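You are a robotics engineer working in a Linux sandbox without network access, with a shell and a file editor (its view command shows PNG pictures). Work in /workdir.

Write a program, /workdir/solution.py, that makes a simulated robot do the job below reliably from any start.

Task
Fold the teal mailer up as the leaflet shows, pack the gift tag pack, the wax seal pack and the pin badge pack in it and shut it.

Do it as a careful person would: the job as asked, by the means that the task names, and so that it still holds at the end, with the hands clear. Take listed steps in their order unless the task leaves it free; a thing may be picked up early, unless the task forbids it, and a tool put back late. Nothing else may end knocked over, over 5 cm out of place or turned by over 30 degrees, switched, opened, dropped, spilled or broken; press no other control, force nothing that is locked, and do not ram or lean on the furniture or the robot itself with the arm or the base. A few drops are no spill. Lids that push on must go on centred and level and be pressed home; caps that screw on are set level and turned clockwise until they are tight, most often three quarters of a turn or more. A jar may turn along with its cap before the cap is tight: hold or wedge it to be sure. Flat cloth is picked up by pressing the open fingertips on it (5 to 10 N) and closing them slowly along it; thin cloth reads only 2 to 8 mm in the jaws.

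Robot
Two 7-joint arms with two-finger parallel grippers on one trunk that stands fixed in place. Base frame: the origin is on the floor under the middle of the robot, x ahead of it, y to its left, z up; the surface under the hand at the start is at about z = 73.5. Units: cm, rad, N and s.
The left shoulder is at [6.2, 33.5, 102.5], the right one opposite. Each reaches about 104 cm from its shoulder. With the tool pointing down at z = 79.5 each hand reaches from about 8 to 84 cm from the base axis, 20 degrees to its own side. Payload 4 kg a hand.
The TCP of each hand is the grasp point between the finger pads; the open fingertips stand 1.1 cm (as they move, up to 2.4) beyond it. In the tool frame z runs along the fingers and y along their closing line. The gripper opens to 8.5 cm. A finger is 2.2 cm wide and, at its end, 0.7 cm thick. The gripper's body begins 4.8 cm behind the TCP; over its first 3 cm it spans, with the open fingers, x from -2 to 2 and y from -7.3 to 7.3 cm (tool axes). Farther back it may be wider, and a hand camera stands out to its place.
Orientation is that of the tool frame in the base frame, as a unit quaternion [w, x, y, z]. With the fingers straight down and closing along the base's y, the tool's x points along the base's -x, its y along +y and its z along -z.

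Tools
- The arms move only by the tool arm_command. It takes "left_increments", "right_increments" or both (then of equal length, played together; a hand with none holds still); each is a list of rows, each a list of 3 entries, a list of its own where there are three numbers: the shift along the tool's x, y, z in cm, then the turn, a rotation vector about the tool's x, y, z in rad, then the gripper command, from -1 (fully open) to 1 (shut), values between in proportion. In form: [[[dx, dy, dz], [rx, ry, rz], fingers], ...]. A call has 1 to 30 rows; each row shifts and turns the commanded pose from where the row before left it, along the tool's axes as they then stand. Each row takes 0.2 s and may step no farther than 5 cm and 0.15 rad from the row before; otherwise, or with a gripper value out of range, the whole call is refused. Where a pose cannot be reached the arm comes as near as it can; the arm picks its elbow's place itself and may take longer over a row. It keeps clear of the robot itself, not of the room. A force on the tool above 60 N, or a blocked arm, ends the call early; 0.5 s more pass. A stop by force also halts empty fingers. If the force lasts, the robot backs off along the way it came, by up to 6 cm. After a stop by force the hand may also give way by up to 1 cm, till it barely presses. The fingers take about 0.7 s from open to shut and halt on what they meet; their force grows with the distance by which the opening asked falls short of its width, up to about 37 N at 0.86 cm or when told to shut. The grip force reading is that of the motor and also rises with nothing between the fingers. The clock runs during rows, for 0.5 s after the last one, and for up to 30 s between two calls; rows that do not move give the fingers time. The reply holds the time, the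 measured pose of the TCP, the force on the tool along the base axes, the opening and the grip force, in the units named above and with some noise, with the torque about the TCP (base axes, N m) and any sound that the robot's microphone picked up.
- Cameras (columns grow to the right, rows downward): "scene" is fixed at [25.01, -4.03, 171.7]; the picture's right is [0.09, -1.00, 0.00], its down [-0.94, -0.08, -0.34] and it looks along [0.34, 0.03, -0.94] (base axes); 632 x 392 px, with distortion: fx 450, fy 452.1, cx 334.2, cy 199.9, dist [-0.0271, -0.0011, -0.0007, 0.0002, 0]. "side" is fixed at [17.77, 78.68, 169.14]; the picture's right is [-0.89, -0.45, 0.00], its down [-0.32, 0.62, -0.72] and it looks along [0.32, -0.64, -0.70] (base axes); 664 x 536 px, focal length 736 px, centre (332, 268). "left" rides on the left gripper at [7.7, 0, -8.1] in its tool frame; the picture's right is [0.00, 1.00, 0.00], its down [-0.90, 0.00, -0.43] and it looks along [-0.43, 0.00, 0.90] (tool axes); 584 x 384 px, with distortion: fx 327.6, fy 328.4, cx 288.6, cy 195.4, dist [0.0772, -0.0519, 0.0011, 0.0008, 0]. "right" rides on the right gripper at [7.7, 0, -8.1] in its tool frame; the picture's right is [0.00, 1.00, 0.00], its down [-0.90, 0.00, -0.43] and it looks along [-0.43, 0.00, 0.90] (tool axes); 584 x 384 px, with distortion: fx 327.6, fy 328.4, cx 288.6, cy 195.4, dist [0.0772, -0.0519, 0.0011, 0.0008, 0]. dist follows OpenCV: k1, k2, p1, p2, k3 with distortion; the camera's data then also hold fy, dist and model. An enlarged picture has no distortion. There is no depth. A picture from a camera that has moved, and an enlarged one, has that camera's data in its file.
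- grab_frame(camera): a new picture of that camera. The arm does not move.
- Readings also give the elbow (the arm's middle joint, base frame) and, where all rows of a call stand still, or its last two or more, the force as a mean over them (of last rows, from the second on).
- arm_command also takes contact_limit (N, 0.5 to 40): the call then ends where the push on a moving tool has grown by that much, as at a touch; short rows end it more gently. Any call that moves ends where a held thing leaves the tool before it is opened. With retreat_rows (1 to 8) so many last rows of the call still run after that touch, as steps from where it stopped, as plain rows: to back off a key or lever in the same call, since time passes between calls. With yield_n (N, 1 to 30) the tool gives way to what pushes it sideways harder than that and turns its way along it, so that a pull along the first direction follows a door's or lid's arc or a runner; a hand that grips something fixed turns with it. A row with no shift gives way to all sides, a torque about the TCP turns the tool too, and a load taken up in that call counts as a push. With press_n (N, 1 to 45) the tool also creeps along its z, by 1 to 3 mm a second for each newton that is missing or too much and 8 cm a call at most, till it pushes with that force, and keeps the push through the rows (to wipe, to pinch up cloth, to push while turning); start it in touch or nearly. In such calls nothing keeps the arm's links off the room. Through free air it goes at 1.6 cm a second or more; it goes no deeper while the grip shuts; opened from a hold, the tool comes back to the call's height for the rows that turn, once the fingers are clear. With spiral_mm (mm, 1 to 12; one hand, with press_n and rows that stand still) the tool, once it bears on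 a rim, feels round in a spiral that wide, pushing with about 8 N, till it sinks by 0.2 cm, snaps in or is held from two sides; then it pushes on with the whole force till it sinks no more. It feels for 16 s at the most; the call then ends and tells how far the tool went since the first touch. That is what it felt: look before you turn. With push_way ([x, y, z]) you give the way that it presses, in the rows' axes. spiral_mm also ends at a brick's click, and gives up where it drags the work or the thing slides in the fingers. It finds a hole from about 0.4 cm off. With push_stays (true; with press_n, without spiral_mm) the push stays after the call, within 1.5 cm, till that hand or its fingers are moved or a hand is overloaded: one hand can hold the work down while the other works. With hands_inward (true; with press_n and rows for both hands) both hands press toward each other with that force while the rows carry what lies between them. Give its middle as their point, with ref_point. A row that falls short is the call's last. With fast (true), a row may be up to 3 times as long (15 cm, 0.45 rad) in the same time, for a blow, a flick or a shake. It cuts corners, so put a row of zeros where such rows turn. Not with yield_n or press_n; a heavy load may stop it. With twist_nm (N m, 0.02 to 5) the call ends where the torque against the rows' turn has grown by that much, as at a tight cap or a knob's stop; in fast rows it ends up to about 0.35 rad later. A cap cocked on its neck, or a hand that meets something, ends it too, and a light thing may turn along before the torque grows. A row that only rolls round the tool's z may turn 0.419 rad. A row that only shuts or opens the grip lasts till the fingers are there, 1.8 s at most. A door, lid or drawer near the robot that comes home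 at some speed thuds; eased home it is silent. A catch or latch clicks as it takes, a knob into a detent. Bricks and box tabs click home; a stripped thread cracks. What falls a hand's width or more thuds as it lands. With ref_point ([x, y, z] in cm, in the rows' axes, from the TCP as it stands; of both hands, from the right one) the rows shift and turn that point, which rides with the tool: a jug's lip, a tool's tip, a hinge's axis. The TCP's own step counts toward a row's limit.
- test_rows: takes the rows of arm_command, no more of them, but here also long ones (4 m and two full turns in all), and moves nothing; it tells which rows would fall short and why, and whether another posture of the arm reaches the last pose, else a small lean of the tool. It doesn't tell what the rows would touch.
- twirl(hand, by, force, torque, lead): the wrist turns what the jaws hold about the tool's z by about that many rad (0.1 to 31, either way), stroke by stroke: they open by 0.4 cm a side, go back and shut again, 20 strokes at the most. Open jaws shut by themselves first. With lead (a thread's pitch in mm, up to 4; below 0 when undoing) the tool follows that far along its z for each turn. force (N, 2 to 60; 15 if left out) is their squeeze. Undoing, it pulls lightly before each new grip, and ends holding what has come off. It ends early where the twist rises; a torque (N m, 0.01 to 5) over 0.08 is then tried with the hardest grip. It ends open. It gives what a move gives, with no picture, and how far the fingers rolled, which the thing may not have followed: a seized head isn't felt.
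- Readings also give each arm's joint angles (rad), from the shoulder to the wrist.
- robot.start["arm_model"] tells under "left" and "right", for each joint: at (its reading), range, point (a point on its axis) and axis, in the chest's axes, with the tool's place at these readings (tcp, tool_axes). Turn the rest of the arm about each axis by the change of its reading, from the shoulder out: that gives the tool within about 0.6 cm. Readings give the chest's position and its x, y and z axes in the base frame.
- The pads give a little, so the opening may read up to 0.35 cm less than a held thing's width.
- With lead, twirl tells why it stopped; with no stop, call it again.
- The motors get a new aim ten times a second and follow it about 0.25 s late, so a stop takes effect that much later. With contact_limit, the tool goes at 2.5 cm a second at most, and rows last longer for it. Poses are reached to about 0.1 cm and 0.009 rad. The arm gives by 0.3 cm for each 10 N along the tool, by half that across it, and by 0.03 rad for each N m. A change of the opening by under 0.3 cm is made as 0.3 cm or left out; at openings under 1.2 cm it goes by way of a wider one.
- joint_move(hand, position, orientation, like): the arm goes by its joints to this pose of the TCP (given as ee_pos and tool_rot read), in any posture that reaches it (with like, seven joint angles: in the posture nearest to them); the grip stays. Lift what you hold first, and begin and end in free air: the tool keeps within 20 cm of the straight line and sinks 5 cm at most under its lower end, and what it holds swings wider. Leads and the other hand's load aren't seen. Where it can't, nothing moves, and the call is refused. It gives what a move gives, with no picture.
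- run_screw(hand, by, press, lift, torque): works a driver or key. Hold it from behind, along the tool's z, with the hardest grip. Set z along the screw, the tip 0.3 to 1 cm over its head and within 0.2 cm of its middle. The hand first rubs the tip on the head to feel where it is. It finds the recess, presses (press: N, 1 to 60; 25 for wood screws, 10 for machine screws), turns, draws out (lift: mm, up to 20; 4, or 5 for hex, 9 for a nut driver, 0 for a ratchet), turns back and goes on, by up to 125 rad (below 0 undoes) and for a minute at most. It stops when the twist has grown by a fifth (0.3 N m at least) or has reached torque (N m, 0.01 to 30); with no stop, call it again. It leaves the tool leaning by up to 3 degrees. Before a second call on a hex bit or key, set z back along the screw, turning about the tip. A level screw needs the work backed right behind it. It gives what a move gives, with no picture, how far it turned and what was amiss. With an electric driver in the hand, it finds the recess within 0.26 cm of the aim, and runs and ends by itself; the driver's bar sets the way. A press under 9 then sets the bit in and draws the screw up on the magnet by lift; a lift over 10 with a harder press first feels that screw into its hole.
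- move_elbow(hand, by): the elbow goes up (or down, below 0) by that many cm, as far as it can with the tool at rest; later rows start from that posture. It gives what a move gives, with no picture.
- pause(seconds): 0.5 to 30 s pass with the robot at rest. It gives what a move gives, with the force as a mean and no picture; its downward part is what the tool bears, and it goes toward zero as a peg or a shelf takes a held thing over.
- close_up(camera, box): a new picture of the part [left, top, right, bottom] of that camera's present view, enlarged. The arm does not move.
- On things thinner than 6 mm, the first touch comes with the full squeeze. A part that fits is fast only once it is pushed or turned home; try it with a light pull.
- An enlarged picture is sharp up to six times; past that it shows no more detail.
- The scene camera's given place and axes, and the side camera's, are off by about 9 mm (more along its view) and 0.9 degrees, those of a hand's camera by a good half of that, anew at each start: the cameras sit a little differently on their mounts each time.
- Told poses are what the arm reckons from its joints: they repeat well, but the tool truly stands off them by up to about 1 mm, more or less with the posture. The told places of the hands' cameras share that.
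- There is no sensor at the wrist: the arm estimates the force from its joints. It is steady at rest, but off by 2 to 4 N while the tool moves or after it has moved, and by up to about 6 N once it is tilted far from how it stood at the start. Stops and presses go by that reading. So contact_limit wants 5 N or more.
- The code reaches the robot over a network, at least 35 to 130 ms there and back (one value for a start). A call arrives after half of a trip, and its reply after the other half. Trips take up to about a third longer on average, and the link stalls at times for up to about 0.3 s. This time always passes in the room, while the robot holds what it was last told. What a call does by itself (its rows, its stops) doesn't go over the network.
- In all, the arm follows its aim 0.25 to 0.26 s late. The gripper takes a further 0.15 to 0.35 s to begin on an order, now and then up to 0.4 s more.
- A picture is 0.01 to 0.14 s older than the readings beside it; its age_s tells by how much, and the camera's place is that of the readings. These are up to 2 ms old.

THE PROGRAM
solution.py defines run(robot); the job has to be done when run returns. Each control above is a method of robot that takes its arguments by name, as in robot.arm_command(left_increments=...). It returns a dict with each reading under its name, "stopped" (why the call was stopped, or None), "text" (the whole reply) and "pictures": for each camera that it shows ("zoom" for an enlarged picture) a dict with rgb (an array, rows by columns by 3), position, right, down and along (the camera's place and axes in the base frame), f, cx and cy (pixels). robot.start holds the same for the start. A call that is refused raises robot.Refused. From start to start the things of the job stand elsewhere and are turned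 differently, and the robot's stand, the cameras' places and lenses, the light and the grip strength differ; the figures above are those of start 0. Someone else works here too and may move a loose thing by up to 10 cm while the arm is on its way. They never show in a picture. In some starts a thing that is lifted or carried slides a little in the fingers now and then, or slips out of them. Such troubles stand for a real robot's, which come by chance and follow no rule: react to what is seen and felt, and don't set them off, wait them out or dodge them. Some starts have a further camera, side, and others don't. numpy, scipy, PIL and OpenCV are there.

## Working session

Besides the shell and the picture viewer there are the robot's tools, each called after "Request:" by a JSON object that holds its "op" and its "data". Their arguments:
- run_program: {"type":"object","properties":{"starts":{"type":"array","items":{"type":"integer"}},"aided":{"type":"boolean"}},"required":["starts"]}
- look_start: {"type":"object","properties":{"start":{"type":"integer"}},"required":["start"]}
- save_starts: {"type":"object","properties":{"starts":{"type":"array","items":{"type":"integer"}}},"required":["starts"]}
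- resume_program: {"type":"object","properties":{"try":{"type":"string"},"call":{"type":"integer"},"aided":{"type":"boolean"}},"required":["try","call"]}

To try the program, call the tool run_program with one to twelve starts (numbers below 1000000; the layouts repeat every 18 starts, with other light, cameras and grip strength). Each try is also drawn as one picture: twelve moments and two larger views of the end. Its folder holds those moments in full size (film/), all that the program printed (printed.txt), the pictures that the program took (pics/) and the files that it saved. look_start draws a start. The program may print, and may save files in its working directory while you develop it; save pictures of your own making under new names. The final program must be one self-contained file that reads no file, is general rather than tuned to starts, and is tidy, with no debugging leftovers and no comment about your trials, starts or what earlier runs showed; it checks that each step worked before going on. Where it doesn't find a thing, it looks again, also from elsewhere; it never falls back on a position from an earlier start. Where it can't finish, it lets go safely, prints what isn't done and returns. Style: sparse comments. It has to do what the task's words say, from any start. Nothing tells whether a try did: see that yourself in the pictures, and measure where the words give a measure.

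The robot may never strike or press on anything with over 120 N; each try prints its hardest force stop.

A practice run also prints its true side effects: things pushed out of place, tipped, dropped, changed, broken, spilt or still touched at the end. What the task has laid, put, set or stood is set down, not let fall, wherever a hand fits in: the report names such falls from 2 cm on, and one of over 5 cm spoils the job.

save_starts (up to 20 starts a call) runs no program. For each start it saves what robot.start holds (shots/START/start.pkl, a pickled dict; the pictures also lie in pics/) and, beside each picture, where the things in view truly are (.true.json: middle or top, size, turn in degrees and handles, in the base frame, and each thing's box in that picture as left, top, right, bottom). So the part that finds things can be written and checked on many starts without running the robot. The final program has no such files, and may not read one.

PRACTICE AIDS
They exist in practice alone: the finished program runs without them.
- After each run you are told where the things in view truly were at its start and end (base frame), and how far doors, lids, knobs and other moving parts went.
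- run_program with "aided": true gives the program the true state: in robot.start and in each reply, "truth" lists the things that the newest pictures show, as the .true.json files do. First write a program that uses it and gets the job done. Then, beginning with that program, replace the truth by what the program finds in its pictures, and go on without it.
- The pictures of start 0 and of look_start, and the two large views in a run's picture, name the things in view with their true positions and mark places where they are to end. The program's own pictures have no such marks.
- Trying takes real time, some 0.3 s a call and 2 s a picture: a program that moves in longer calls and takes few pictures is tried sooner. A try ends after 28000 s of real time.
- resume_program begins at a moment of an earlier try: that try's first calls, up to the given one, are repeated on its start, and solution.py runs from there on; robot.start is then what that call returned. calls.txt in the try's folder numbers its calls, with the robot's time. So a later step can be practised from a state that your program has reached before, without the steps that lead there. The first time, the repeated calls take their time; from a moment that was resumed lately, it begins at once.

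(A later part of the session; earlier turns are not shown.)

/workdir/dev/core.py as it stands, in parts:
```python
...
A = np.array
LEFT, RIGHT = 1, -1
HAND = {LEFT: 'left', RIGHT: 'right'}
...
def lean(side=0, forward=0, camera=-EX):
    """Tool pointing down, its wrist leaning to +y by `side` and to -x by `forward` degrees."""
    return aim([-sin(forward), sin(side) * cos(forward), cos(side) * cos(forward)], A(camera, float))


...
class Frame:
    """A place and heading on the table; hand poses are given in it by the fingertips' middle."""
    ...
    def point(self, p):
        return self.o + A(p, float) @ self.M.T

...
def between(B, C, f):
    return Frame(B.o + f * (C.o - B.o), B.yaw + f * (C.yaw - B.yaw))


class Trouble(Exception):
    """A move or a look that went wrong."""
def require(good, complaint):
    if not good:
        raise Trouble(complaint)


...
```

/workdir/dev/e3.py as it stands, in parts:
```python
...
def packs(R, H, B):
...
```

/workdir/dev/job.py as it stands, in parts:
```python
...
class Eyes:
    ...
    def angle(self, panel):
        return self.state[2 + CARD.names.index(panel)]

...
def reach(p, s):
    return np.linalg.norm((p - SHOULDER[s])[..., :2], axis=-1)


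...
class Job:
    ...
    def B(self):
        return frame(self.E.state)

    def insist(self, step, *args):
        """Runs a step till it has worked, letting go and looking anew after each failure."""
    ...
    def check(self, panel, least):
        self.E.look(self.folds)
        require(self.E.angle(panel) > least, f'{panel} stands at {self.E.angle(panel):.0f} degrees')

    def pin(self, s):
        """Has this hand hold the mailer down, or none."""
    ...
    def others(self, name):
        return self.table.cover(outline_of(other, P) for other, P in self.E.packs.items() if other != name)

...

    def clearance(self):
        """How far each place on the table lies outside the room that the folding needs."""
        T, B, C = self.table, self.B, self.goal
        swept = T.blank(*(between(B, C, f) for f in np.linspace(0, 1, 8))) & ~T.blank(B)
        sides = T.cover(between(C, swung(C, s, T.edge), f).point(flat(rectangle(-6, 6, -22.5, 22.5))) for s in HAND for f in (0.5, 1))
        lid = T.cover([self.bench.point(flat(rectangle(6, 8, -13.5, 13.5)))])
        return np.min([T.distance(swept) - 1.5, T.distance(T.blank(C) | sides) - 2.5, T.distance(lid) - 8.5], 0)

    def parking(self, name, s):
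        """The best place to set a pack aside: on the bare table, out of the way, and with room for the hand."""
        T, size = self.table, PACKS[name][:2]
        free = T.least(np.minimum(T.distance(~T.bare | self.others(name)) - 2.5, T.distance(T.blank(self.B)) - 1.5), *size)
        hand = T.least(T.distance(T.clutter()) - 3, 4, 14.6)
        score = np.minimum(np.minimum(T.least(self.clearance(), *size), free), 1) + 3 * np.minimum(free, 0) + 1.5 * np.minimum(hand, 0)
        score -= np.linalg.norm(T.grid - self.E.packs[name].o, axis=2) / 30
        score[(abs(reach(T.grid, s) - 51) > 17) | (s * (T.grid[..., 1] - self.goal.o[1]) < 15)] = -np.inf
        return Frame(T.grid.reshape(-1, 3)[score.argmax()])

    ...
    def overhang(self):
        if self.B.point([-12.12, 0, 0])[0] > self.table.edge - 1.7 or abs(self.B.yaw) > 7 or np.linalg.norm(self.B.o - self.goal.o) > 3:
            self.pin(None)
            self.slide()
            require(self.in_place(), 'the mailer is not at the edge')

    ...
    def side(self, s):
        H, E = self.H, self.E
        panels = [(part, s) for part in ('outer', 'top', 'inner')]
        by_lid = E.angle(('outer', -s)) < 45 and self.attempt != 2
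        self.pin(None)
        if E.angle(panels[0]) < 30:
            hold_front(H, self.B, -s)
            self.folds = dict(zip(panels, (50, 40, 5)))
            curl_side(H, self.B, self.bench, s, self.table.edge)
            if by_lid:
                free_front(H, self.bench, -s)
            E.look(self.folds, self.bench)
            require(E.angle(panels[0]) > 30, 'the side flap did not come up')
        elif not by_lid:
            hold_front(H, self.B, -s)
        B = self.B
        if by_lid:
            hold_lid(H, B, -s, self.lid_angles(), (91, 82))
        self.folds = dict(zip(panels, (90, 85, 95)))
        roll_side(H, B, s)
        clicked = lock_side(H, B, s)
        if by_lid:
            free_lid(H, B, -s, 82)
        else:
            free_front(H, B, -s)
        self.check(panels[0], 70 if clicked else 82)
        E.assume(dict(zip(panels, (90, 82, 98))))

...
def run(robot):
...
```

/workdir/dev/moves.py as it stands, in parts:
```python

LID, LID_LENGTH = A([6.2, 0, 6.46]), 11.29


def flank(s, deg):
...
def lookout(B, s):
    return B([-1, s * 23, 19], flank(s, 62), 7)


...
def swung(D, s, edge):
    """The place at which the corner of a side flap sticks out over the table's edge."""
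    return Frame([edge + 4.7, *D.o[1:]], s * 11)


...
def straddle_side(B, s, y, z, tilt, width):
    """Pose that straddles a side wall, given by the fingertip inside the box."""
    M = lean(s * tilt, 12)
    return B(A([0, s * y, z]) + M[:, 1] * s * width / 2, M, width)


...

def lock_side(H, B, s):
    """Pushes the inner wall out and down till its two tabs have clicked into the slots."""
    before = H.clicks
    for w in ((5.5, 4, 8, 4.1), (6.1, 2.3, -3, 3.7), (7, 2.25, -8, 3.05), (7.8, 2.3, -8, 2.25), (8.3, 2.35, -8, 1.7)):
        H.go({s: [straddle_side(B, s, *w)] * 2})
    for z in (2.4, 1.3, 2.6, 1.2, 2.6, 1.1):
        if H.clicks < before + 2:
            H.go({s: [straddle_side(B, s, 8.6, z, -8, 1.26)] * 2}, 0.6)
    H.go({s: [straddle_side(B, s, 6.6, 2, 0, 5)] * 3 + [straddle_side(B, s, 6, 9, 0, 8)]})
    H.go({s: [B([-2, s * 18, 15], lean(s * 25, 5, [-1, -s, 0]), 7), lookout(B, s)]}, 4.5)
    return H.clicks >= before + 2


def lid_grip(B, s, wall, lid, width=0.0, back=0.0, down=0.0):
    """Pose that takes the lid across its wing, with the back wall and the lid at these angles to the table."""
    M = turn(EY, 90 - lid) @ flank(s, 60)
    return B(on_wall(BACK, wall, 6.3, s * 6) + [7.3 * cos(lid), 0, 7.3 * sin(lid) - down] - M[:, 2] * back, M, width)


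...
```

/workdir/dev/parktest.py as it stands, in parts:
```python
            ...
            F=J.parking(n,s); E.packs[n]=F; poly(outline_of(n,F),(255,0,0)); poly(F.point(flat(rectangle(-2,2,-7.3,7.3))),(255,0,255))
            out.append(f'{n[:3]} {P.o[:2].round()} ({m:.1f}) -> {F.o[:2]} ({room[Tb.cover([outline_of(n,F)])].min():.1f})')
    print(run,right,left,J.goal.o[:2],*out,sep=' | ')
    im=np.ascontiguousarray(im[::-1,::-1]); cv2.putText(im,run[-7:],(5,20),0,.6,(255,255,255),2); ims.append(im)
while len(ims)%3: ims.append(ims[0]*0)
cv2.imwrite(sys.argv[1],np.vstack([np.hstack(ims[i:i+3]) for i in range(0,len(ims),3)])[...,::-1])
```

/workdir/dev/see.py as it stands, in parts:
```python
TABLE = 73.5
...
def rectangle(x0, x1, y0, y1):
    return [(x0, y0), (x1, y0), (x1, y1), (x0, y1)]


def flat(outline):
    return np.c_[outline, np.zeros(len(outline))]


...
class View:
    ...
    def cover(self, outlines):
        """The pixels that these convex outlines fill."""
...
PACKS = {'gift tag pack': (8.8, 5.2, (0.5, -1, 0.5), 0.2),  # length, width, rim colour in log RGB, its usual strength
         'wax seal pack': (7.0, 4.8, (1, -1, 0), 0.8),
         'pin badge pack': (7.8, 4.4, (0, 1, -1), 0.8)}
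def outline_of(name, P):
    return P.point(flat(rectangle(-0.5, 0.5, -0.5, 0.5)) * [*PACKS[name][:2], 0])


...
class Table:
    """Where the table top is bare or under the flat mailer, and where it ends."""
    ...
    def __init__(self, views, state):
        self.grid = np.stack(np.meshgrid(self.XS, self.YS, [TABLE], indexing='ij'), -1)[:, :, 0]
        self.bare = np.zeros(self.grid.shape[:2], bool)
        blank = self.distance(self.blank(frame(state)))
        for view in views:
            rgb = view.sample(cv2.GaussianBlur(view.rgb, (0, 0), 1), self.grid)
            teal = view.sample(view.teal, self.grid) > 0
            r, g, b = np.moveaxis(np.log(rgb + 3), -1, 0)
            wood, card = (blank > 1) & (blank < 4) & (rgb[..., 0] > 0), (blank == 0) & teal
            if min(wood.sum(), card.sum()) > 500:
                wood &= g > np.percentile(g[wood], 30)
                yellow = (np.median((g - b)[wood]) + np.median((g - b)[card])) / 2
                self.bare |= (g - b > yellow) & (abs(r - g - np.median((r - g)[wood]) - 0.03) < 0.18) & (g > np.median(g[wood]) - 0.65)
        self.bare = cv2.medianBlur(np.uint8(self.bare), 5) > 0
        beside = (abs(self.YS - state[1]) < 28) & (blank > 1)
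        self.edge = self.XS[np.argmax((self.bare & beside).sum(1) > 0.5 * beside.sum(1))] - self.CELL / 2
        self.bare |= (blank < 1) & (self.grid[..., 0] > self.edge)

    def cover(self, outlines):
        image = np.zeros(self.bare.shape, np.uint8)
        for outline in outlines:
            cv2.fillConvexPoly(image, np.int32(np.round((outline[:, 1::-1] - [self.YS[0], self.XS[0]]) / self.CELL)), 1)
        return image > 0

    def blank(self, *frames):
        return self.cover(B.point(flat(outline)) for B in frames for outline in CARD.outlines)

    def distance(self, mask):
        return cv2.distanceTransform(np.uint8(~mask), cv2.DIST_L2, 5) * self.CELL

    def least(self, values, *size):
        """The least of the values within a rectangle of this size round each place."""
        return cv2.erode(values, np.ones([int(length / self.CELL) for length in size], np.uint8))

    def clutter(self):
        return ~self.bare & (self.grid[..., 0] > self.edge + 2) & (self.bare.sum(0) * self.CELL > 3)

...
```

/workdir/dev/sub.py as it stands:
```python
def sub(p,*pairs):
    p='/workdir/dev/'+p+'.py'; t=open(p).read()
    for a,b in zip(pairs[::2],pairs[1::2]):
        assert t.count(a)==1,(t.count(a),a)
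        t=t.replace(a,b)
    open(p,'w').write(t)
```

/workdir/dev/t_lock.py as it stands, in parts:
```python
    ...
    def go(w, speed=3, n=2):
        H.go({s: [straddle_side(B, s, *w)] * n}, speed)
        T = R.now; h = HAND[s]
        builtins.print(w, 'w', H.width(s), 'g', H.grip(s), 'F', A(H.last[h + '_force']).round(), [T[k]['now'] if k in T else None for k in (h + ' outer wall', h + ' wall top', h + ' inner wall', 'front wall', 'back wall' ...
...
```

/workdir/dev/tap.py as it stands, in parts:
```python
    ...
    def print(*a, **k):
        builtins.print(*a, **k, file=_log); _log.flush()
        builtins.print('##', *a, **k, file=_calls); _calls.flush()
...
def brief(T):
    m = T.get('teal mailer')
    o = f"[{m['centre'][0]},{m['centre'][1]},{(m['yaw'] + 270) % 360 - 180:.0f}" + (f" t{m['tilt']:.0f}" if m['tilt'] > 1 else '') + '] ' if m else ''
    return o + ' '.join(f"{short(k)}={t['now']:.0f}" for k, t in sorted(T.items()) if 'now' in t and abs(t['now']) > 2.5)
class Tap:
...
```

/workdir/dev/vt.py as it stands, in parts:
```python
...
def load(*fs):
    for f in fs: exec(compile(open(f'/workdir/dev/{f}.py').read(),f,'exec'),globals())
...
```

Request:
{"op": "resume_program", "data": {"try": "025_start49", "call": 219, "aided": true}}

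```text
start 49: the program ran to its end; ended at 335 s after 9 calls; force stops 0; side effects: order box front is still touched; picture: runs/027_start49/film.png
truly, at the start (base frame, cm): teal mailer middle [60.4, 0.7, 73.6], turned -80.0 degrees; gift tag pack middle [55.2, 29.5, 74.3], turned 107.0 degrees; teal mailer inside top [60.8, 0.8, 73.8], turned -80.0 degrees; wax seal pack middle [53.8, -25.8, 74.3], turned 43.0 degrees; pin badge pack middle [83.4, -14.3, 74.3], turned 178.0 degrees; teal mailer left inner wall middle [57.1, 19.9, 73.6], turned to 0.0 degrees (shut 90.0, open 0.0); teal mailer right front ear middle [53.5, -12.2, 73.6], turned to -0.0 degrees (shut 90.0, open 0.0); teal mailer left wall top middle [57.7, 16.5, 73.6], turned to 0.0 degrees (shut 90.0, open 0.0); teal mailer left front ear middle [49.6, 10.7, 73.6], turned to -0.0 degrees (shut 90.0, open 0.0); teal mailer right inner wall middle [63.6, -18.4, 73.6], turned to 0.0 degrees (shut 90.0, open 0.0); teal mailer left outer wall middle [58.3, 13.0, 73.6], turned to -0.0 degrees (shut 90.0, open 0.0); teal mailer right wall top middle [63.0, -15.1, 73.6], turned to 0.0 degrees (shut 90.0, open 0.0); teal mailer right outer wall middle [62.5, -11.6, 73.6], turned to -0.0 degrees (shut 90.0, open 0.0); teal mailer front wall middle [51.5, -0.8, 73.6], turned to 0.0 degrees (shut 90.0, open 0.0); teal mailer left back ear middle [67.2, 13.7, 73.6], turned to 0.0 degrees (shut 90.0, open 0.0); folded white t-shirt middle [62.1, -45.9, 78.7], turned -90.0 degrees
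truly, at the end (base frame, cm): teal mailer middle [51.9, 0.6, 73.7], turned -90.0 degrees; gift tag pack middle [69.4, 25.9, 74.3], turned 1.0 degrees; teal mailer inside top [52.3, 0.6, 73.9], turned -90.0 degrees; wax seal pack middle [58.8, -27.7, 74.3], turned -179.0 degrees; pin badge pack middle [72.4, -22.5, 74.3], turned -179.0 degrees; teal mailer left inner wall middle [51.9, 9.2, 77.1], turned to 99.4 degrees (shut 90.0, open 0.0); teal mailer left outer wall middle [51.9, 9.9, 77.0], turned to 89.6 degrees (shut 90.0, open 0.0); teal mailer left wall top middle [51.9, 9.6, 80.2], turned to 79.9 degrees (shut 90.0, open 0.0); teal mailer left front ear middle [48.7, 9.6, 76.8], turned to 89.5 degrees (shut 90.0, open 0.0); teal mailer front wall middle [46.0, 0.6, 76.9], turned to 89.9 degrees (shut 90.0, open 0.0); teal mailer right front ear middle [48.7, -8.4, 76.7], turned to 89.5 degrees (shut 90.0, open 0.0); teal mailer right inner wall middle [52.0, -8.0, 77.0], turned to 98.7 degrees (shut 90.0, open 0.0); teal mailer right wall top middle [52.0, -8.4, 80.0], turned to 80.5 degrees (shut 90.0, open 0.0); teal mailer right outer wall middle [52.0, -8.8, 76.8], turned to 89.6 degrees (shut 90.0, open 0.0); teal mailer right back ear middle [55.3, -8.4, 76.7], turned to 89.5 degrees (shut 90.0, open 0.0); teal mailer left lid wing middle [58.1, 11.1, 85.9], turned to -0.3 degrees (shut 90.0, open 0.0)
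truly, parts that move: teal mailer left inner wall turns from 90 (shut) to 0 (open) degrees: 0 at the start, 0 to 111.3 on the way, 99.4 at the end; teal mailer right front ear turns from 90 (shut) to 0 (open) degrees: -0 at the start, -0 to 89.5 on the way, 89.5 at the end; teal mailer left wall top turns from 90 (shut) to 0 (open) degrees: 0 at the start, 0 to 99.5 on the way, 79.9 at the end; teal mailer left front ear turns from 90 (shut) to 0 (open) degrees: -0 at the start, -0 to 90.3 on the way, 89.5 at the end; teal mailer right inner wall turns from 90 (shut) to 0 (open) degrees: 0 at the start, 0 to 98.7 on the way, 98.7 at the end; teal mailer left outer wall turns from 90 (shut) to 0 (open) degrees: -0 at the start, -0 to 90.4 on the way, 89.6 at the end; teal mailer right wall top turns from 90 (shut) to 0 (open) degrees: 0 at the start, 0 to 80.5 on the way, 80.5 at the end; teal mailer right outer wall turns from 90 (shut) to 0 (open) degrees: -0 at the start, -0 to 89.6 on the way, 89.6 at the end
(5.5, 4, 8, 4.1) w 4.15 g 0.6 F [ 2. -1.  0.] [90.4, 99.5, 27.0, 89.8, None] [51.9, 0.6, 73.7] 0 None
(6.1, 2.3, -3, 3.7) w 3.67 g 0.9 F [ 1. -2. -0.] [90.3, 99.3, 48.8, 89.8, 89.3] [52.0, 0.6, 73.7] 0 None
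(7, 2.25, -8, 3.05) w 3.08 g 2.4 F [ 0. -1. -0.] [90.3, 99.2, 59.8, 89.8, None] [52.0, 0.6, 73.7] 0 None
(7.8, 2.3, -8, 2.25) w 2.6 g 7.8 F [ 0. -4.  1.] [90.4, 85.2, 78.9, 89.8, None] [52.0, 0.7, 73.7] 0 None
(8.3, 2.35, -8, 1.7) w 2.12 g 12.8 F [ 1. -3.  3.] [90.4, 75.4, 93.7, 89.8, None] [52.0, 0.7, 73.7] 0 None
(8.6, 2.4, -8, 1.26) w 1.75 g 11.7 F [ 1. -2.  3.] [90.4, 70.1, 103.7, 89.9, None] [52.0, 0.7, 73.7] 0 None
(9.1, 2.4, -3, 0) w 1.0 g 25.1 F [2. 0. 2.] [90.4, 68.7, 111.3, 89.9, None] [52.0, 0.6, 73.7] 0 None
(8.6, 2.6, -8, 1.26) w 1.35 g 2.4 F [ 3.  1. -2.] [90.4, 79.7, 100.4, 89.9, None] [51.9, 0.6, 73.8] 1 click, click
(6.6, 2, 0, 5) w 5.0 g 0.0 F [ 1.  0. -3.] [89.6, 79.9, 99.4, 89.9, None] [51.9, 0.6, 73.7] 0 None
```

```bash
cd /workdir && grep 'wax' runs/025_start38/log.txt | cut -c1-100; python3 - <<'EOF'
exec(open('dev/sub.py').read())
s=open('dev/moves.py').read()
a=s.index("def lock_side"); b=s.index("def lid_grip")
s=s[:a]+'''def lock_side(H, B, s, clicks):
    """Pushes the inner wall out, squeezes it and eases it down till the count of clicks is reached."""
    for w in ((5.5, 4, 8, 4.1), (6.1, 2.3, -3, 3.7), (7, 2.25, -8, 3.05), (7.8, 2.3, -8, 2.25), (8.3, 2.35, -8, 1.7)):
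        H.go({s: [straddle_side(B, s, *w)] * 2})
    squeeze, high, low = (9.1, 2.4, -3, 0), (8.6, 2.5, -8, 1.26), (8.6, 1.2, -8, 1.26)
    for w in (high, *(squeeze, high, low, high, low) * 2):
        if H.clicks < clicks:
            H.go({s: [straddle_side(B, s, *w)] * 3}, 0.6)
    H.go({s: [straddle_side(B, s, 6.6, 2, 0, 5)] * 3 + [straddle_side(B, s, 6, 9, 0, 8)]})
    H.go({s: [B([-2, s * 18, 15], lean(s * 25, 5, [-1, -s, 0]), 7), lookout(B, s)]}, 4.5)


'''+s[b:]
open('dev/moves.py','w').write(s)
sub('job',"""        self.pin(None)
        if E.angle(panels[0]) < 30:""","""        if not self.attempt:
            H.clicks = 0
        self.pin(None)
        if E.angle(panels[0]) < 30:""",
"        clicked = lock_side(H, B, s)\n","        lock_side(H, B, s)\n",
"        self.check(panels[0], 70 if clicked else 82)\n","""        require(H.clicks >= TABS, 'the tabs did not click into their slots')
        self.check(panels[0], 70)
""")
sub('moves',"def lock_side(H, B, s, clicks):","def lock_side(H, B, s):","till the count of clicks is reached.","till its tabs have clicked into the slots.","H.clicks < clicks","H.clicks < TABS",
"LID, LID_LENGTH = A([6.2, 0, 6.46]), 11.29\n","LID, LID_LENGTH = A([6.2, 0, 6.46]), 11.29\nTABS = 2\n")
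sub('see',"""        self.bare |= (blank < 1) & (self.grid[..., 0] > self.edge)
""","""        self.bare |= blank < 1
        self.end = self.YS[self.bare[abs(self.XS - self.edge - 21) < 20].mean(0) > 0.8].max(initial=state[1] + 24)
        self.bare &= (self.grid[..., 0] > self.edge) & (self.YS <= self.end)
""",
"(self.bare.sum(0) * self.CELL > 3)","(self.YS < self.end - 3)")
s=open('dev/job.py').read()
a=s.index("    def clearance(self"); b=s.index("        score[(abs(reach(T.grid")
s=s[:a]+'''    def sweep(self):
        return self.table.blank(*(between(self.B, self.goal, f) for f in np.linspace(0, 1, 8)))

    def clearance(self):
        """How far each place on the table lies outside the room that the folding needs."""
        T, C = self.table, self.goal
        sides = T.cover(between(C, swung(C, s, T.edge), f).point(flat(rectangle(-6, 6, -22.5, 22.5))) for s in HAND for f in (0.5, 1))
        lid = T.cover([self.bench.point(flat(rectangle(6, 8, -13.5, 13.5)))])
        return np.min([T.distance(self.sweep() & ~T.blank(self.B)) - 1.5, T.distance(T.blank(C) | sides) - 2.5, T.distance(lid) - 8.5], 0)

    def parking(self, name, s):
        """The best place to set a pack aside: on the bare table, out of the way, and with room for the hand."""
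        T, size = self.table, PACKS[name][:2]
        free = T.least(np.minimum(T.distance(~T.bare | self.others(name)) - 2, T.distance(self.sweep()) - 1.5), *size)
        room = np.minimum(T.least(self.clearance(), *size), free)
        hand = T.least(T.distance(T.clutter()) - 3, 4, 14.6)
        score = np.minimum(room, 1) + 5 * np.minimum(free, 0) + 1.5 * np.minimum(hand, 0)
        score -= np.linalg.norm(T.grid - self.E.packs[name].o, axis=2) / 30
'''+s[b:]
open('dev/job.py','w').write(s)
s=open('dev/parktest.py').read()
s=s.replace("({room[Tb.cover([outline_of(n,F)])].min():.1f})')","({room[Tb.cover([outline_of(n,F)])].min():.1f} sw{Tb.distance(J.sweep())[Tb.cover([outline_of(n,F)])].min():.1f})')").replace("print(run,right,left,","print(run[7:],right,left,Tb.end,").replace("len(ims)%3","len(ims)%4").replace("ims[i:i+3]) for i in range(0,len(ims),3)","ims[i:i+4]) for i in range(0,len(ims),4)").replace("im[::-1,::-1])","im[::-1,::-1][10:260,60:490])")
open('dev/parktest.py','w').write(s)
EOF
python3 dev/parktest.py v/a.png runs/02[345]_*
```

```text
  spot #11 survey wax [ 65.  -34.3] 142 
  spot #28 approach wax [ 64.9 -34.2] 142 
== pack ('wax seal pack',) #268 t=416
  spot #271 approach wax [ 56.9 -37.4] 140 
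  spot #288 pack wax [50.4 -8.9] 0 
3_start0 | -43.0 | 30.25 | 30.0 | [48.88 -6.57] | gif [48. 21.] (-2.2) -> [48.5  22.75] (1.0 sw4.5) | wax [ 53. -34.] (-1.5) -> [ 59.75 -32.75] (-0.2 sw1.2)
3_start12 | -37.5 | 35.25 | 35.0 | [50.5 -0.1]
3_start15 | -32.5 | 40.0 | 39.75 | [44.12  3.5 ] | gif [47. 29.] (-2.5) -> [47.25 32.5 ] (1.0 sw4.2)
3_start2 | -47.75 | 25.25 | 25.0 | [49.12 -8.24] | gif [49. 18.] (-2.5) -> [57.25 20.  ] (0.9 sw2.9) | wax [ 65. -34.] (-1.0) -> [ 64.75 -35.  ] (0.8 sw2.2)
3_start4 | -27.5 | 45.25 | 45.0 | [50.5  8.5]
3_start8 | -37.5 | 35.25 | 35.0 | [44.38 -1.5 ] | gif [41. 25.] (-2.5) -> [42.75 27.75] (1.0 sw4.5) | wax [ 62. -23.] (-1.4) -> [ 62.75 -25.25] (0.8 sw6.8)
4_start12 | -37.75 | 35.5 | 35.25 | [50.5  -0.13]
4_start37 | -37.5 | 35.5 | 35.25 | [50.5   2.74] | gif [55. 30.] (-1.8) -> [63.75 30.25] (0.9 sw3.5) | wax [ 49. -22.] (-2.5) -> [ 51.5  -26.25] (0.8 sw3.8)
4_start39 | -38.5 | 35.0 | 34.75 | [49.12 -1.04] | gif [46. 23.] (-2.5) -> [47.25 28.25] (1.0 sw4.5) | wax [ 45. -24.] (-2.5) -> [ 60.25 -28.25] (0.8 sw2.2)
4_start41 | -38.25 | 35.25 | 35.0 | [48.88  0.56] | gif [50. 28.] (-2.2) -> [50.25 29.75] (1.0 sw3.8)
4_start42 | -32.75 | 40.5 | 40.25 | [50.5   4.57] | gif [66. 27.] (-2.4) -> [63.75 32.25] (0.9 sw2.5) | pin [ 70. -16.] (-0.9) -> [ 71.5  -16.75] (0.8 sw3.8)
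4_start43 | -43.25 | 30.5 | 30.25 | [48.88 -7.25] | gif [54. 21.] (-2.0) -> [49.25 22.  ] (1.0 sw4.5) | wax [ 46. -33.] (-2.5) -> [ 70. -37.] (8.2 sw2.2)
4_start45 | -43.5 | 30.5 | 30.25 | [48.88 -7.5 ]
4_start46 | -43.0 | 30.25 | 30.0 | [43.88 -3.97] | gif [41. 25.] (-1.5) -> [46.75 25.  ] (0.9 sw3.8) | wax [ 39. -29.] (-2.5) -> [ 46.   -32.75] (0.7 sw3.8)
5_start36 | -42.5 | 30.5 | 30.25 | [49.12 -6.34] | gif [49. 21.] (-2.5) -> [48.5 23. ] (1.0 sw4.5) | wax [ 53. -34.] (-1.6) -> [ 60.  -32.5] (-0.2 sw1.2)
5_start38 | -48.0 | 25.25 | 25.0 | [49.12 -8.26] | gif [49. 18.] (-2.5) -> [57.25 20.  ] (0.9 sw3.0) | wax [ 65. -34.] (-0.8) -> [ 65. -35.] (0.8 sw2.2)
5_start40 | -27.75 | 45.5 | 45.25 | [50.5   8.25]
5_start44 | -37.75 | 35.0 | 34.75 | [44.12 -1.75] | gif [41. 25.] (-2.0) -> [42.5 27.5] (1.0 sw4.5) | wax [ 62. -23.] (-1.8) -> [ 63.5 -25. ] (0.9 sw6.8)
5_start47 | -37.75 | 35.75 | 35.5 | [49.12 -0.53]
5_start49 | -38.0 | 35.5 | 35.25 | [50.5   0.68] | gif [55. 29.] (-1.8) -> [55. 30.] (1.0 sw4.0) | wax [ 54. -26.] (-2.2) -> [ 59.25 -27.5 ] (0.9 sw2.8) | pin [ 70. -18.] (-1.5) -> [ 71.75 -25.25] (4.3 sw2.2)
5_start50 | -38.25 | 35.5 | 35.25 | [48.88  2.91] | gif [47. 30.] (-2.5) -> [61.25 30.25] (1.0 sw2.4)
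5_start51 | -32.75 | 40.5 | 40.25 | [44.12  3.25] | gif [47. 29.] (-2.5) -> [47.5  32.25] (1.0 sw4.2)
5_start52 | -38.0 | 35.5 | 35.25 | [50.5   3.66] | gif [52. 28.] (-2.5) -> [70.25 30.25] (3.3 sw2.4) | wax [ 58. -24.] (-0.5) -> [ 58. -25.] (0.9 sw3.2)
5_start53 | -42.75 | 30.25 | 30.0 | [50.5  -1.93]
```

View /workdir/v/a.png

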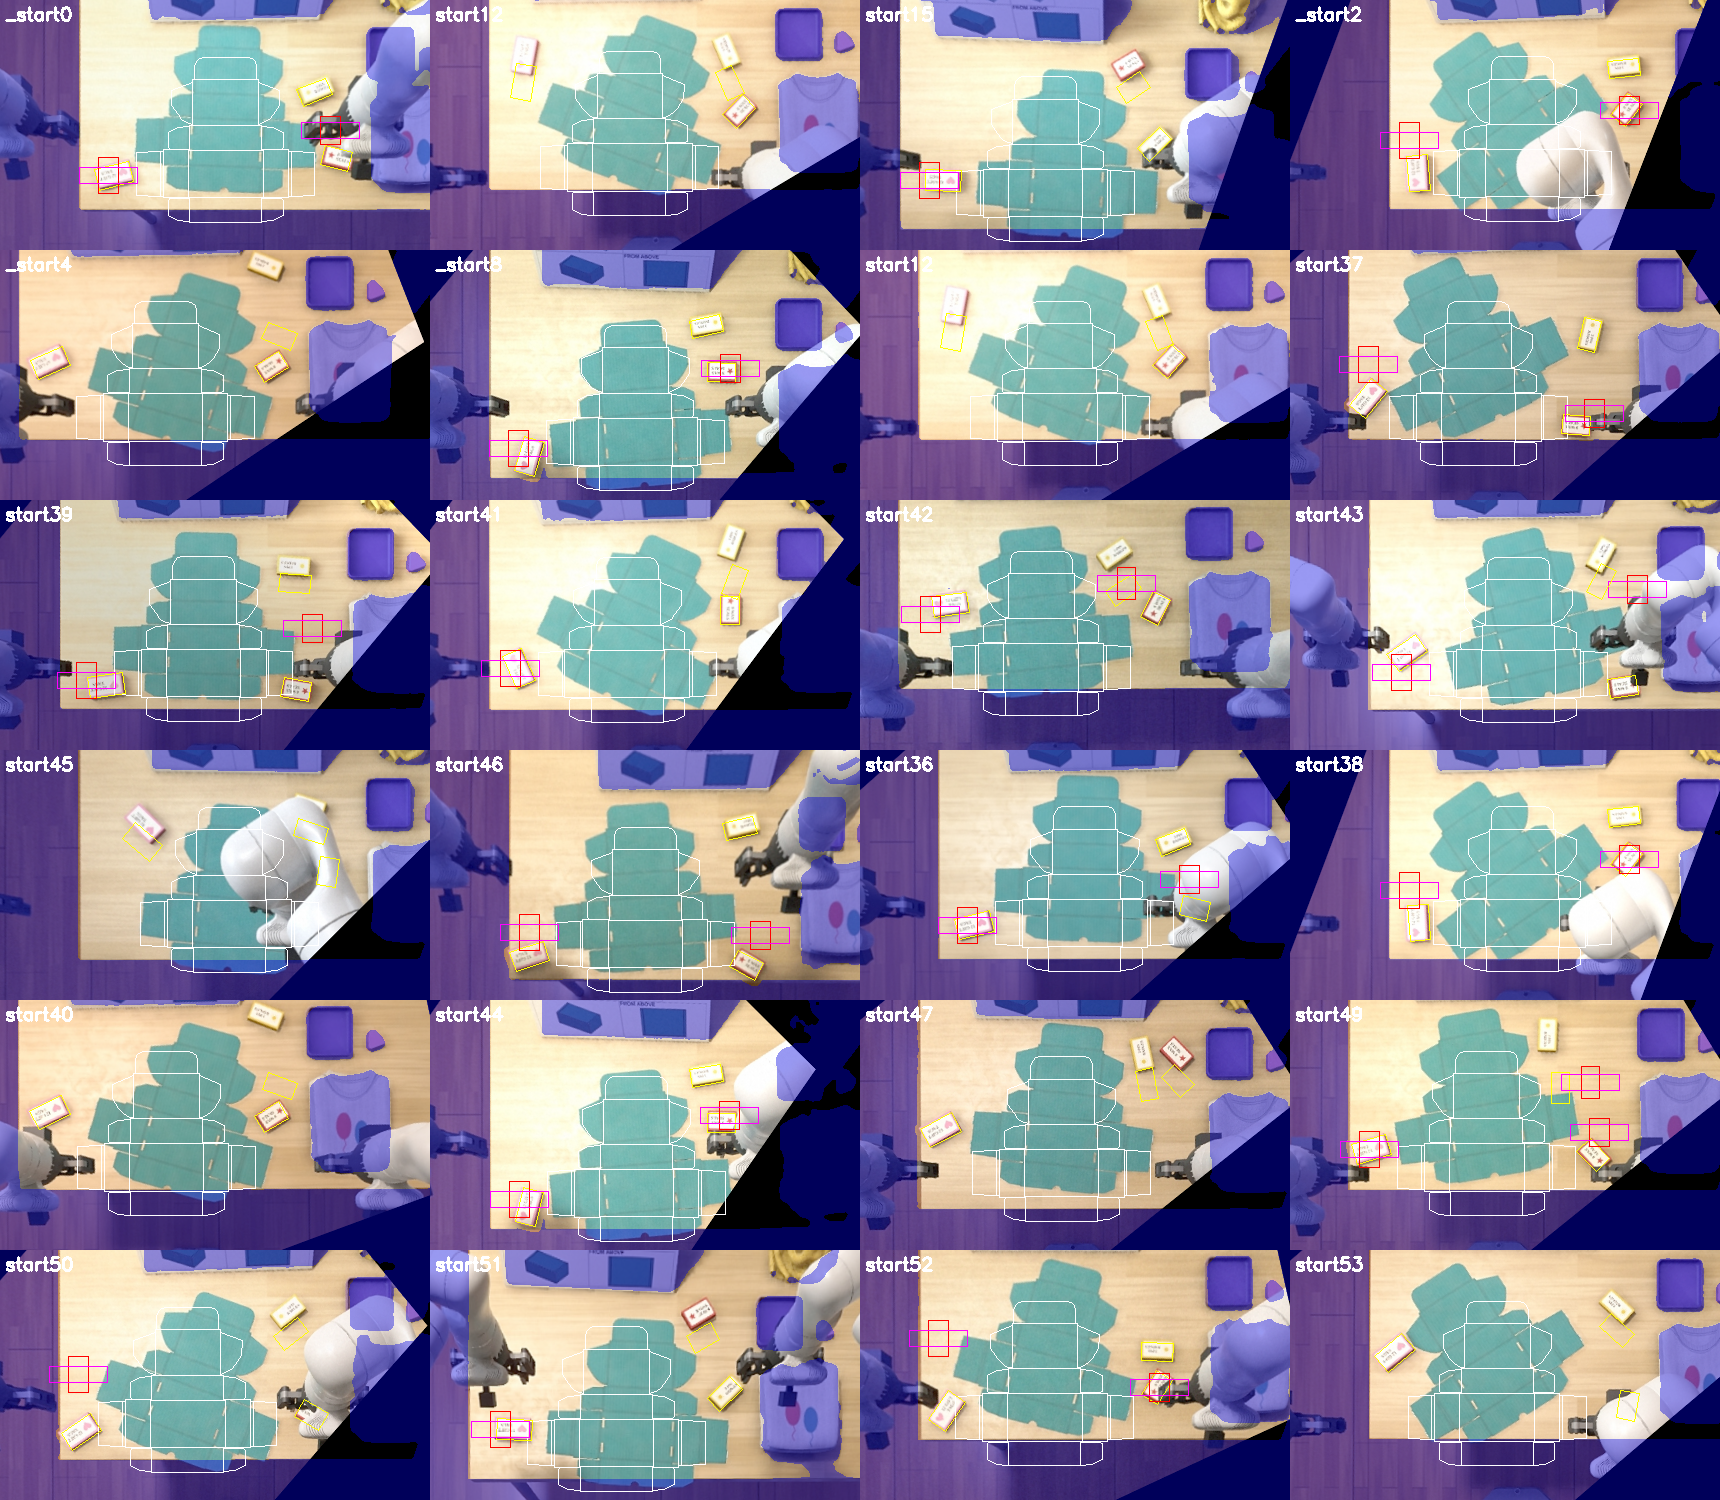

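```bash
cd /workdir
python3 - <<'EOF'
import pickle,numpy as np
V,st=pickle.load(open('runs/025_start49/v237.pkl','rb'))[:2]
err={c:v['error'].round(3).tolist() for c,v in zip(('left','right','scene'),V)}
open('dev/t_side.py','w').write(f'''

def run(robot):
    R = Tap(robot); J = Job(R); J.E.state = A({st.round(2).tolist()})
    for c, e in {err}.items(): J.E.errors[c][:] = e
    J.table = type('T', (), dict(edge=44.9)); J.bench = Frame([51.9, 0.68, TABLE])
    first = []
    def side(s):
        if not first:
            first.append(1); J.folds = dict(zip([(p, s) for p in ('outer', 'top', 'inner')], (90, 85, 95))); raise Trouble('pretend')
        J.side(s)
    builtins.print(J.insist(side, LEFT), brief(R.fresh), J.H.clicks)
''')
EOF
./B tap t_side
```

```text
1394 solution.py
```

Request:
{"op": "resume_program", "data": {"try": "025_start49", "call": 233, "aided": true}}

```text
start 49: the program ran to its end; ended at 392 s after 32 calls; force stops 0; side effects: none; picture: runs/028_start49/film.png
truly, at the start (base frame, cm): teal mailer middle [60.4, 0.7, 73.6], turned -80.0 degrees; gift tag pack middle [55.2, 29.5, 74.3], turned 107.0 degrees; teal mailer inside top [60.8, 0.8, 73.8], turned -80.0 degrees; wax seal pack middle [53.8, -25.8, 74.3], turned 43.0 degrees; pin badge pack middle [83.4, -14.3, 74.3], turned 178.0 degrees; teal mailer left inner wall middle [57.1, 19.9, 73.6], turned to 0.0 degrees (shut 90.0, open 0.0); teal mailer right front ear middle [53.5, -12.2, 73.6], turned to -0.0 degrees (shut 90.0, open 0.0); teal mailer left wall top middle [57.7, 16.5, 73.6], turned to 0.0 degrees (shut 90.0, open 0.0); teal mailer left front ear middle [49.6, 10.7, 73.6], turned to -0.0 degrees (shut 90.0, open 0.0); teal mailer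 right inner wall middle [63.6, -18.4, 73.6], turned to 0.0 degrees (shut 90.0, open 0.0); teal mailer left outer wall middle [58.3, 13.0, 73.6], turned to -0.0 degrees (shut 90.0, open 0.0); teal mailer right wall top middle [63.0, -15.1, 73.6], turned to 0.0 degrees (shut 90.0, open 0.0); teal mailer right outer wall middle [62.5, -11.6, 73.6], turned to -0.0 degrees (shut 90.0, open 0.0); teal mailer front wall middle [51.5, -0.8, 73.6], turned to 0.0 degrees (shut 90.0, open 0.0); teal mailer left back ear middle [67.2, 13.7, 73.6], turned to 0.0 degrees (shut 90.0, open 0.0); folded white t-shirt middle [62.1, -45.9, 78.7], turned -90.0 degrees
truly, at the end (base frame, cm): teal mailer middle [52.1, 0.4, 73.6], turned -90.0 degrees; gift tag pack middle [69.4, 25.9, 74.3], turned 1.0 degrees; teal mailer inside top [52.5, 0.4, 73.8], turned -90.0 degrees; wax seal pack middle [58.8, -27.7, 74.3], turned -179.0 degrees; pin badge pack middle [72.4, -22.5, 74.3], turned -179.0 degrees; teal mailer right lid wing middle [58.1, -10.1, 85.8], turned to 0.0 degrees (shut 90.0, open 0.0); teal mailer left lid wing middle [58.3, 10.9, 85.8], turned to -0.3 degrees (shut 90.0, open 0.0); teal mailer right wall top middle [52.0, -8.6, 80.0], turned to 80.6 degrees (shut 90.0, open 0.0); teal mailer left wall top middle [52.1, 9.4, 80.0], turned to 80.1 degrees (shut 90.0, open 0.0); teal mailer right outer wall middle [52.0, -8.9, 76.8], turned to 89.6 degrees (shut 90.0, open 0.0); teal mailer left outer wall middle [52.1, 9.8, 76.8], turned to 89.6 degrees (shut 90.0, open 0.0); teal mailer right inner wall middle [52.0, -8.2, 77.0], turned to 98.7 degrees (shut 90.0, open 0.0); teal mailer left inner wall middle [52.1, 9.1, 77.0], turned to 99.1 degrees (shut 90.0, open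 0.0); teal mailer right front ear middle [48.7, -8.6, 76.7], turned to 89.5 degrees (shut 90.0, open 0.0); teal mailer left front ear middle [48.8, 9.5, 76.7], turned to 89.5 degrees (shut 90.0, open 0.0); teal mailer right back ear middle [55.3, -8.6, 76.7], turned to 89.5 degrees (shut 90.0, open 0.0)
truly, parts that move: teal mailer left inner wall turns from 90 (shut) to 0 (open) degrees: 0 at the start, 0 to 110.1 on the way, 99.1 at the end; teal mailer right front ear turns from 90 (shut) to 0 (open) degrees: -0 at the start, -0 to 89.5 on the way, 89.5 at the end; teal mailer left wall top turns from 90 (shut) to 0 (open) degrees: 0 at the start, 0 to 99.6 on the way, 80.1 at the end; teal mailer left front ear turns from 90 (shut) to 0 (open) degrees: -0 at the start, -0 to 90.4 on the way, 89.5 at the end; teal mailer right inner wall turns from 90 (shut) to 0 (open) degrees: 0 at the start, 0 to 98.7 on the way, 98.7 at the end; teal mailer left outer wall turns from 90 (shut) to 0 (open) degrees: -0 at the start, -0 to 90.4 on the way, 89.6 at the end; teal mailer right wall top turns from 90 (shut) to 0 (open) degrees: 0 at the start, 0 to 80.6 on the way, 80.6 at the end; teal mailer right outer wall turns from 90 (shut) to 0 (open) degrees: -0 at the start, -0 to 89.6 on the way, 89.6 at the end
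True [52.1,0.4,0] lfe=90 liw=99 low=90 lwt=80 rbe=90 rfe=90 riw=99 row=90 rwt=81 2
```

```bash
cd /workdir && for d in 024_start41 024_start12; do sed -n '/== flaps/,$p' runs/$d/calls_full.txt | sed -E 's/ (lbe|lfe|liw|low|lwt|rbe|rfe|riw|row|rwt)=[-0-9]+//g' | cut -c1-190 | head -$([ $d = 024_start41 ] && echo 45 || echo 34); done; grep -h -c 'shut.*click\|close.*click' runs/025_*/calls_full.txt | tr '\n' ' '
```

```text
## == flaps  #269 t=434
#270 flaps.hold_lid t=437.7 [49.0,0.2,0] |l [55.2 18.  94.1] F[ 2 -1 -2] w7.08 g0.1
#271 flaps.hold_lid t=441.1 [49.2,0.2,0] bw=90 fw=90 |l [55.3  8.3 88.5] F[ 2  0 -2] w0.29 g34.4
#272 flaps.hold_lid t=442.5 [49.2,0.1,0] bw=90 fw=90 |l [55.   8.1 88.4] F[ 3 -2  8] w0.29 g34.9
#273 flaps.tuck t=445.1 [49.2,0.1,0] bw=90 fw=90 |l [55.   8.2 88.4] F[ 3 -2  9] w0.29 g34.3 |r [59.  -5.9 96.2] F[-4  0 -2] w0.0 g32.3
#274 flaps.tuck t=447.2 [48.8,0.2,-3] bw=91 tf=101 |l [54.7  8.  88.4] F[ 0 -2  7] w0.32 g35.1 |r [51.  -5.9 93.1] F[-2  0  4] w0.0 g32.3
#275 flaps.tuck t=449.8 [49.1,0.0,0] bw=91 fw=90 tf=50 |l [54.9  8.1 88.4] F[ 2 -3  9] w0.29 g34.6 |r [ 51.7 -22.2  95.3] F[-3  1 -1] w7.03 g0.1
#276 flaps.wing t=452.1 [49.1,0.0,0] tf=50 |l [54.9  8.1 88.4] F[ 3 -4  9] w0.29 g35.3 |r [ 58.  -13.9  86.8] F[-5 -1 -1] w1.27 g0.1
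#277 flaps.wing t=455.1 [49.1,0.0,0] bw=91 rlw=172 tf=50 |l [55.   8.1 88.4] F[ 4 -2  8] w0.29 g34.2 |r [54.7 -7.1 86.7] F[-5  0  1] w0.79 g39.5
#278 flaps.free_lid t=459.6 [49.2,0.0,-1] bw=90 fw=90 rlw=172 tf=50 |l [47.8 24.6 93.3] F[ 1 -2  0] w7.03 g0.0
#279 flaps.wing t=462.0 [49.2,0.0,-1] bw=90 rlw=172 tf=50 |l [58.2 14.2 86.8] F[ 2 -2 -1] w1.27 g0.1
#280 flaps.wing t=464.8 [49.1,0.0,0] llw=172 rlw=172 tf=50 |l [54.9  7.5 86.8] F[ 1  0 -2] w0.72 g40.0
#281 _run_code.flaps t=467.9 [49.2,-0.1,-1] llw=91 rlw=103 |l [47.9 24.6 93.3] F[ 3 -1 -2] w6.84 g0.0 |r [ 47.8 -24.2  93.4] F[-4 -1 -1] w7.0 g0.1
## look #285 t=469 [49.1 -0.1 -1.1] 0.68 tf=49 llw=100(91) rlw=100(103) err[-0.1  0.  -0.1] llw+8
## == close  #285 t=469
#286 close.backstop t=474.1 [49.2,-0.1,-1] bw=90 fw=90 llw=91 rlw=103 tf=50 |l [57.9  6.  80.6] F[0 0 0] w0.0 g31.0
#287 close.shut t=476.8 [49.2,-0.1,-1] bw=90 fw=90 llw=91 rlw=103 tf=50 |r [57.6  3.8 98.5] F[-2  0 -1] w8.4 g0.1
#288 close.shut t=478.1 [49.2,-0.1,-1] bw=90 fw=90 llw=91 rlw=103 tf=50 |r [57.4  3.8 95.2] F[-3  0 -1] w8.4 g0.0
#289 close.shut t=479.8 [49.2,-0.1,-1] bw=91 fw=90 llw=91 lid=9 rlw=103 tf=67 |r [54.3  3.8 93.4] F[-1 -1  1] w8.11 g0.9
#290 close.shut t=481.1 [49.2,-0.1,-1] bw=91 fw=90 llw=91 lid=22 rlw=103 tf=88 |r [51.1  3.9 91.4] F[-2  1  4] w7.03 g1.0
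#291 close.shut t=482.4 [49.9,-0.1,-2] bw=91 fw=90 llw=91 lid=34 rlw=103 tf=101 |r [48.7  3.9 89.3] F[-4  1  3] w5.4 g1.1
#292 close.shut t=483.6 [49.9,-0.1,-2] bw=91 fw=90 llw=91 lid=42 rlw=103 tf=112 |r [47.3  3.9 87.4] F[-3  1  1] w4.24 g1.8
#293 close.shut t=484.7 [50.1,-0.1,-1] bw=91 fw=90 llw=91 lid=55 rlw=103 tf=115 |r [46.6  4.  85.7] F[-5  2  3] w3.84 g2.6
#294 close.shut t=486.3 [50.1,-0.1,-1] bw=91 fw=90 llw=91 lid=65 rlw=103 tf=111 |r [46.2  4.  84.2] F[-4  1  2] w4.2 g2.6
#295 close.shut t=487.9 [49.6,-0.2,0] bw=91 fw=90 llw=91 lid=84 rlw=103 tf=95 |r [46.   3.9 83.2] F[-2  0  1] w4.6 g0.2
#296 shut.press t=489.8 [49.6,-0.2,0] bw=91 fw=89 llw=91 lid=91 rlw=103 tf=88 |r [46.2  4.  82.2] F[-1 -1  7] w4.68 g1.6
#297 shut.rise t=490.8 [49.6,-0.2,0] bw=91 fw=89 llw=91 lid=91 tf=88 |r [46.   3.9 85.8] F[ 0  1 -2] w4.6 g0.0
#298 close.shut t=495.3 [49.6,-0.2,0] llw=91 rlw=103 |l [48.5 24.3 93.3] F[ 2 -2  0] w7.0 g0.0 |r [ 47.6 -24.4  93.3] F[-4  1 -2] w7.03 g0.0
## look #302 t=496 [49.5 -0.2  0.3] 0.86 lid=85 tf=90 err[-0.1 -0.   0.3] llw+8
## The mailer is folded, packed and shut.
## end 496.5 [49.6,-0.2,0] llw=91 rlw=103
## == flaps  #279 t=435
#280 flaps.hold_lid t=437.2 [52.1,-0.9,-1] |l [58.6 17.1 94. ] F[ 3 -1  1] w6.99 g0.2
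#281 flaps.hold_lid t=440.6 [52.4,-0.8,-1] bw=89 fw=90 |l [58.5  7.2 88.4] F[4 0 2] w0.29 g34.9
#282 flaps.hold_lid t=441.9 [52.4,-0.9,-1] bw=90 fw=90 |l [58.3  7.2 88.4] F[ 5  1 10] w0.29 g34.3
#283 flaps.tuck t=444.6 [52.4,-0.9,-1] bw=90 fw=90 |l [58.3  7.2 88.4] F[ 5  0 10] w0.29 g34.8 |r [62.3 -6.9 96.1] F[ 2 -1  1] w0.0 g29.5
#284 flaps.tuck t=446.4 [52.1,-0.8,-3] bw=91 tf=102 |l [58.1  7.  88.3] F[3 1 9] w0.31 g34.7 |r [54.4 -6.8 93. ] F[ 2 -2  5] w0.0 g29.4
#285 flaps.tuck t=448.8 [52.4,-1.0,-1] bw=91 fw=90 tf=51 |l [58.3  7.1 88.3] F[4 0 9] w0.29 g34.8 |r [ 54.8 -23.2  95.3] F[ 1 -1  0] w6.99 g0.1
#286 flaps.wing t=451.1 [52.4,-1.0,-1] tf=51 |l [58.3  7.1 88.3] F[ 4 -2 10] w0.29 g34.5 |r [ 61.2 -14.8  86.7] F[ 2 -3  2] w1.27 g0.0
#287 flaps.wing t=453.9 [52.4,-1.0,0] bw=90 rlw=172 tf=51 |l [58.3  7.1 88.3] F[ 7 -1 10] w0.31 g35.3 |r [58.  -8.  86.8] F[-2  2  3] w0.81 g40.2
#288 flaps.free_lid t=458.3 [52.6,-1.0,-2] bw=90 fw=90 rlw=172 tf=51 |l [51.4 23.7 93.2] F[4 1 1] w7.07 g0.0
#289 flaps.wing t=460.7 [52.6,-1.1,-2] bw=90 rlw=172 tf=51 |l [61.5 13.2 86.8] F[3 0 1] w1.25 g0.1
#290 flaps.wing t=463.5 [52.3,-1.2,-1] llw=172 rlw=172 tf=51 |l [58.2  6.6 86.7] F[1 3 2] w0.73 g39.7 |r [58.  -8.2 86.8] F[-1 -2  6] w0.81 g39.2
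#291 _run_code.flaps t=467.2 [52.5,-1.3,-1] llw=92 rlw=103 |l [51.4 23.6 93.2] F[3 1 0] w7.12 g0.0 |r [ 50.9 -25.1  93.2] F[ 1 -4 -1] w6.99 g0.1
## look #295 t=468 [52.4 -1.1 -1.3] 0.62 tf=50 llw=105(92) rlw=70(103) err[-0.1  0.2 -0.3] llw+13 rlw-33
## Trouble: a flap of the lid is not folded
#296 withdraw.retreat t=472.6 [52.5,-1.3,-1] fw=90 llw=92 rlw=103 tf=51 |l [ 51.5  30.7 100.8] F[4 1 1] w8.53 g0.1
#297 withdraw.retreat t=473.9 [52.5,-1.3,-1] llw=92 rlw=103 |l [56.  23.3 93.1] F[3 1 2] w7.07 g0.1
#298 withdraw.retreat t=476.1 [52.5,-1.3,-1] bw=90 llw=92 rlw=103 tf=51 |r [ 50.9 -32.2 101. ] F[ 4 -1  1] w8.53 g0.0
#299 withdraw.retreat t=478.1 [52.5,-1.3,-1] llw=92 rlw=103 |r [ 54.9 -25.6  93.3] F[ 2 -1  1] w6.99 g0.1
## look #303 t=479 [52.4 -1.2 -1.3] 0.70 tf=45 llw=110(92) rlw=80(103) err[-0.1  0.1 -0.3] llw+18 rlw-23
#304 flaps.hold_lid t=481.1 [52.5,-1.3,-1] llw=92 rlw=103 tf=51 |l [59.2 16.4 93.9] F[ 5  1 -1] w7.07 g0.0
#305 flaps.hold_lid t=483.7 [52.9,-2.4,0] bw=90 fw=90 llw=172 rlw=103 tf=51 |l [58.9  6.7 88.4] F[ 4 -2  1] w0.52 g37.3
#306 flaps.hold_lid t=485.1 [52.9,-2.4,0] bw=90 fw=90 llw=172 rlw=103 tf=51 |l [58.8  6.7 88.4] F[ 4  0 11] w0.52 g36.9
#307 flaps.tuck t=487.7 [52.9,-2.4,0] bw=90 fw=90 llw=172 rlw=103 tf=51 |l [58.8  6.7 88.4] F[ 4 -1 11] w0.52 g36.9 |r [62.5 -7.5 96.3] F[ 1 -1  0] w0.0 g28.8
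#308 flaps.tuck t=489.5 [52.9,-2.4,0] bw=90 llw=172 rlw=103 tf=100 |l [58.7  6.7 88.4] F[ 2  1 11] w0.52 g39.8 |r [54.5 -7.4 92.9] F[ 3 -2  4] w0.0 g29.2
#309 flaps.tuck t=492.6 [52.9,-2.4,0] bw=90 fw=90 llw=172 rlw=103 tf=53 |l [58.8  6.7 88.3] F[ 2  1 11] w0.52 g38.0 |r [ 54.9 -23.6  95.3] F[ 0 -1  0] w6.99 g0.0
#310 flaps.wing t=495.6 [52.9,-2.4,0] llw=172 rlw=103 tf=53 |l [58.8  6.7 88.3] F[ 2  1 11] w0.52 g36.6 |r [ 61.4 -15.5  86.7] F[2 0 2] w1.27 g0.0
#311 flaps.wing t=498.4 [52.7,-2.3,-1] bw=90 llw=172 rlw=172 tf=53 |l [58.8  6.7 88.3] F[ 3  1 11] w0.52 g37.1 |r [58.3 -8.8 86.7] F[-1 -5 -1] w0.88 g39.6
#312 flaps.free_lid t=502.7 [52.8,-1.9,-2] bw=90 fw=90 llw=103 rlw=172 tf=53 |l [52.  23.2 93.2] F[2 0 0] w7.05 g0.1
#313 flaps.wing t=505.1 [52.8,-2.0,-2] bw=90 llw=103 rlw=172 tf=53 |l [62.1 12.6 86.7] F[2 0 1] w1.27 g0.0
#314 flaps.wing t=507.9 [52.7,-2.1,-1] llw=172 rlw=172 tf=53 |l [58.7  6.1 86.8] F[3 5 0] w0.65 g38.4
#315 _run_code.flaps t=511.6 [52.7,-2.1,-1] llw=104 rlw=104 |l [52.1 23.2 93.1] F[ 3 -1  1] w6.84 g0.1 |r [ 50.9 -25.6  93.2] F[ 1 -1 -1] w6.89 g0.0
## look #319 t=513 [52.6 -2.  -1.8] 0.60 tf=54 llw=105(104) rlw=105(104) err[-0.1  0.1 -0.8] 
## == close  #319 t=513
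0 0 0 0 0 0 0 0 0 0 
```

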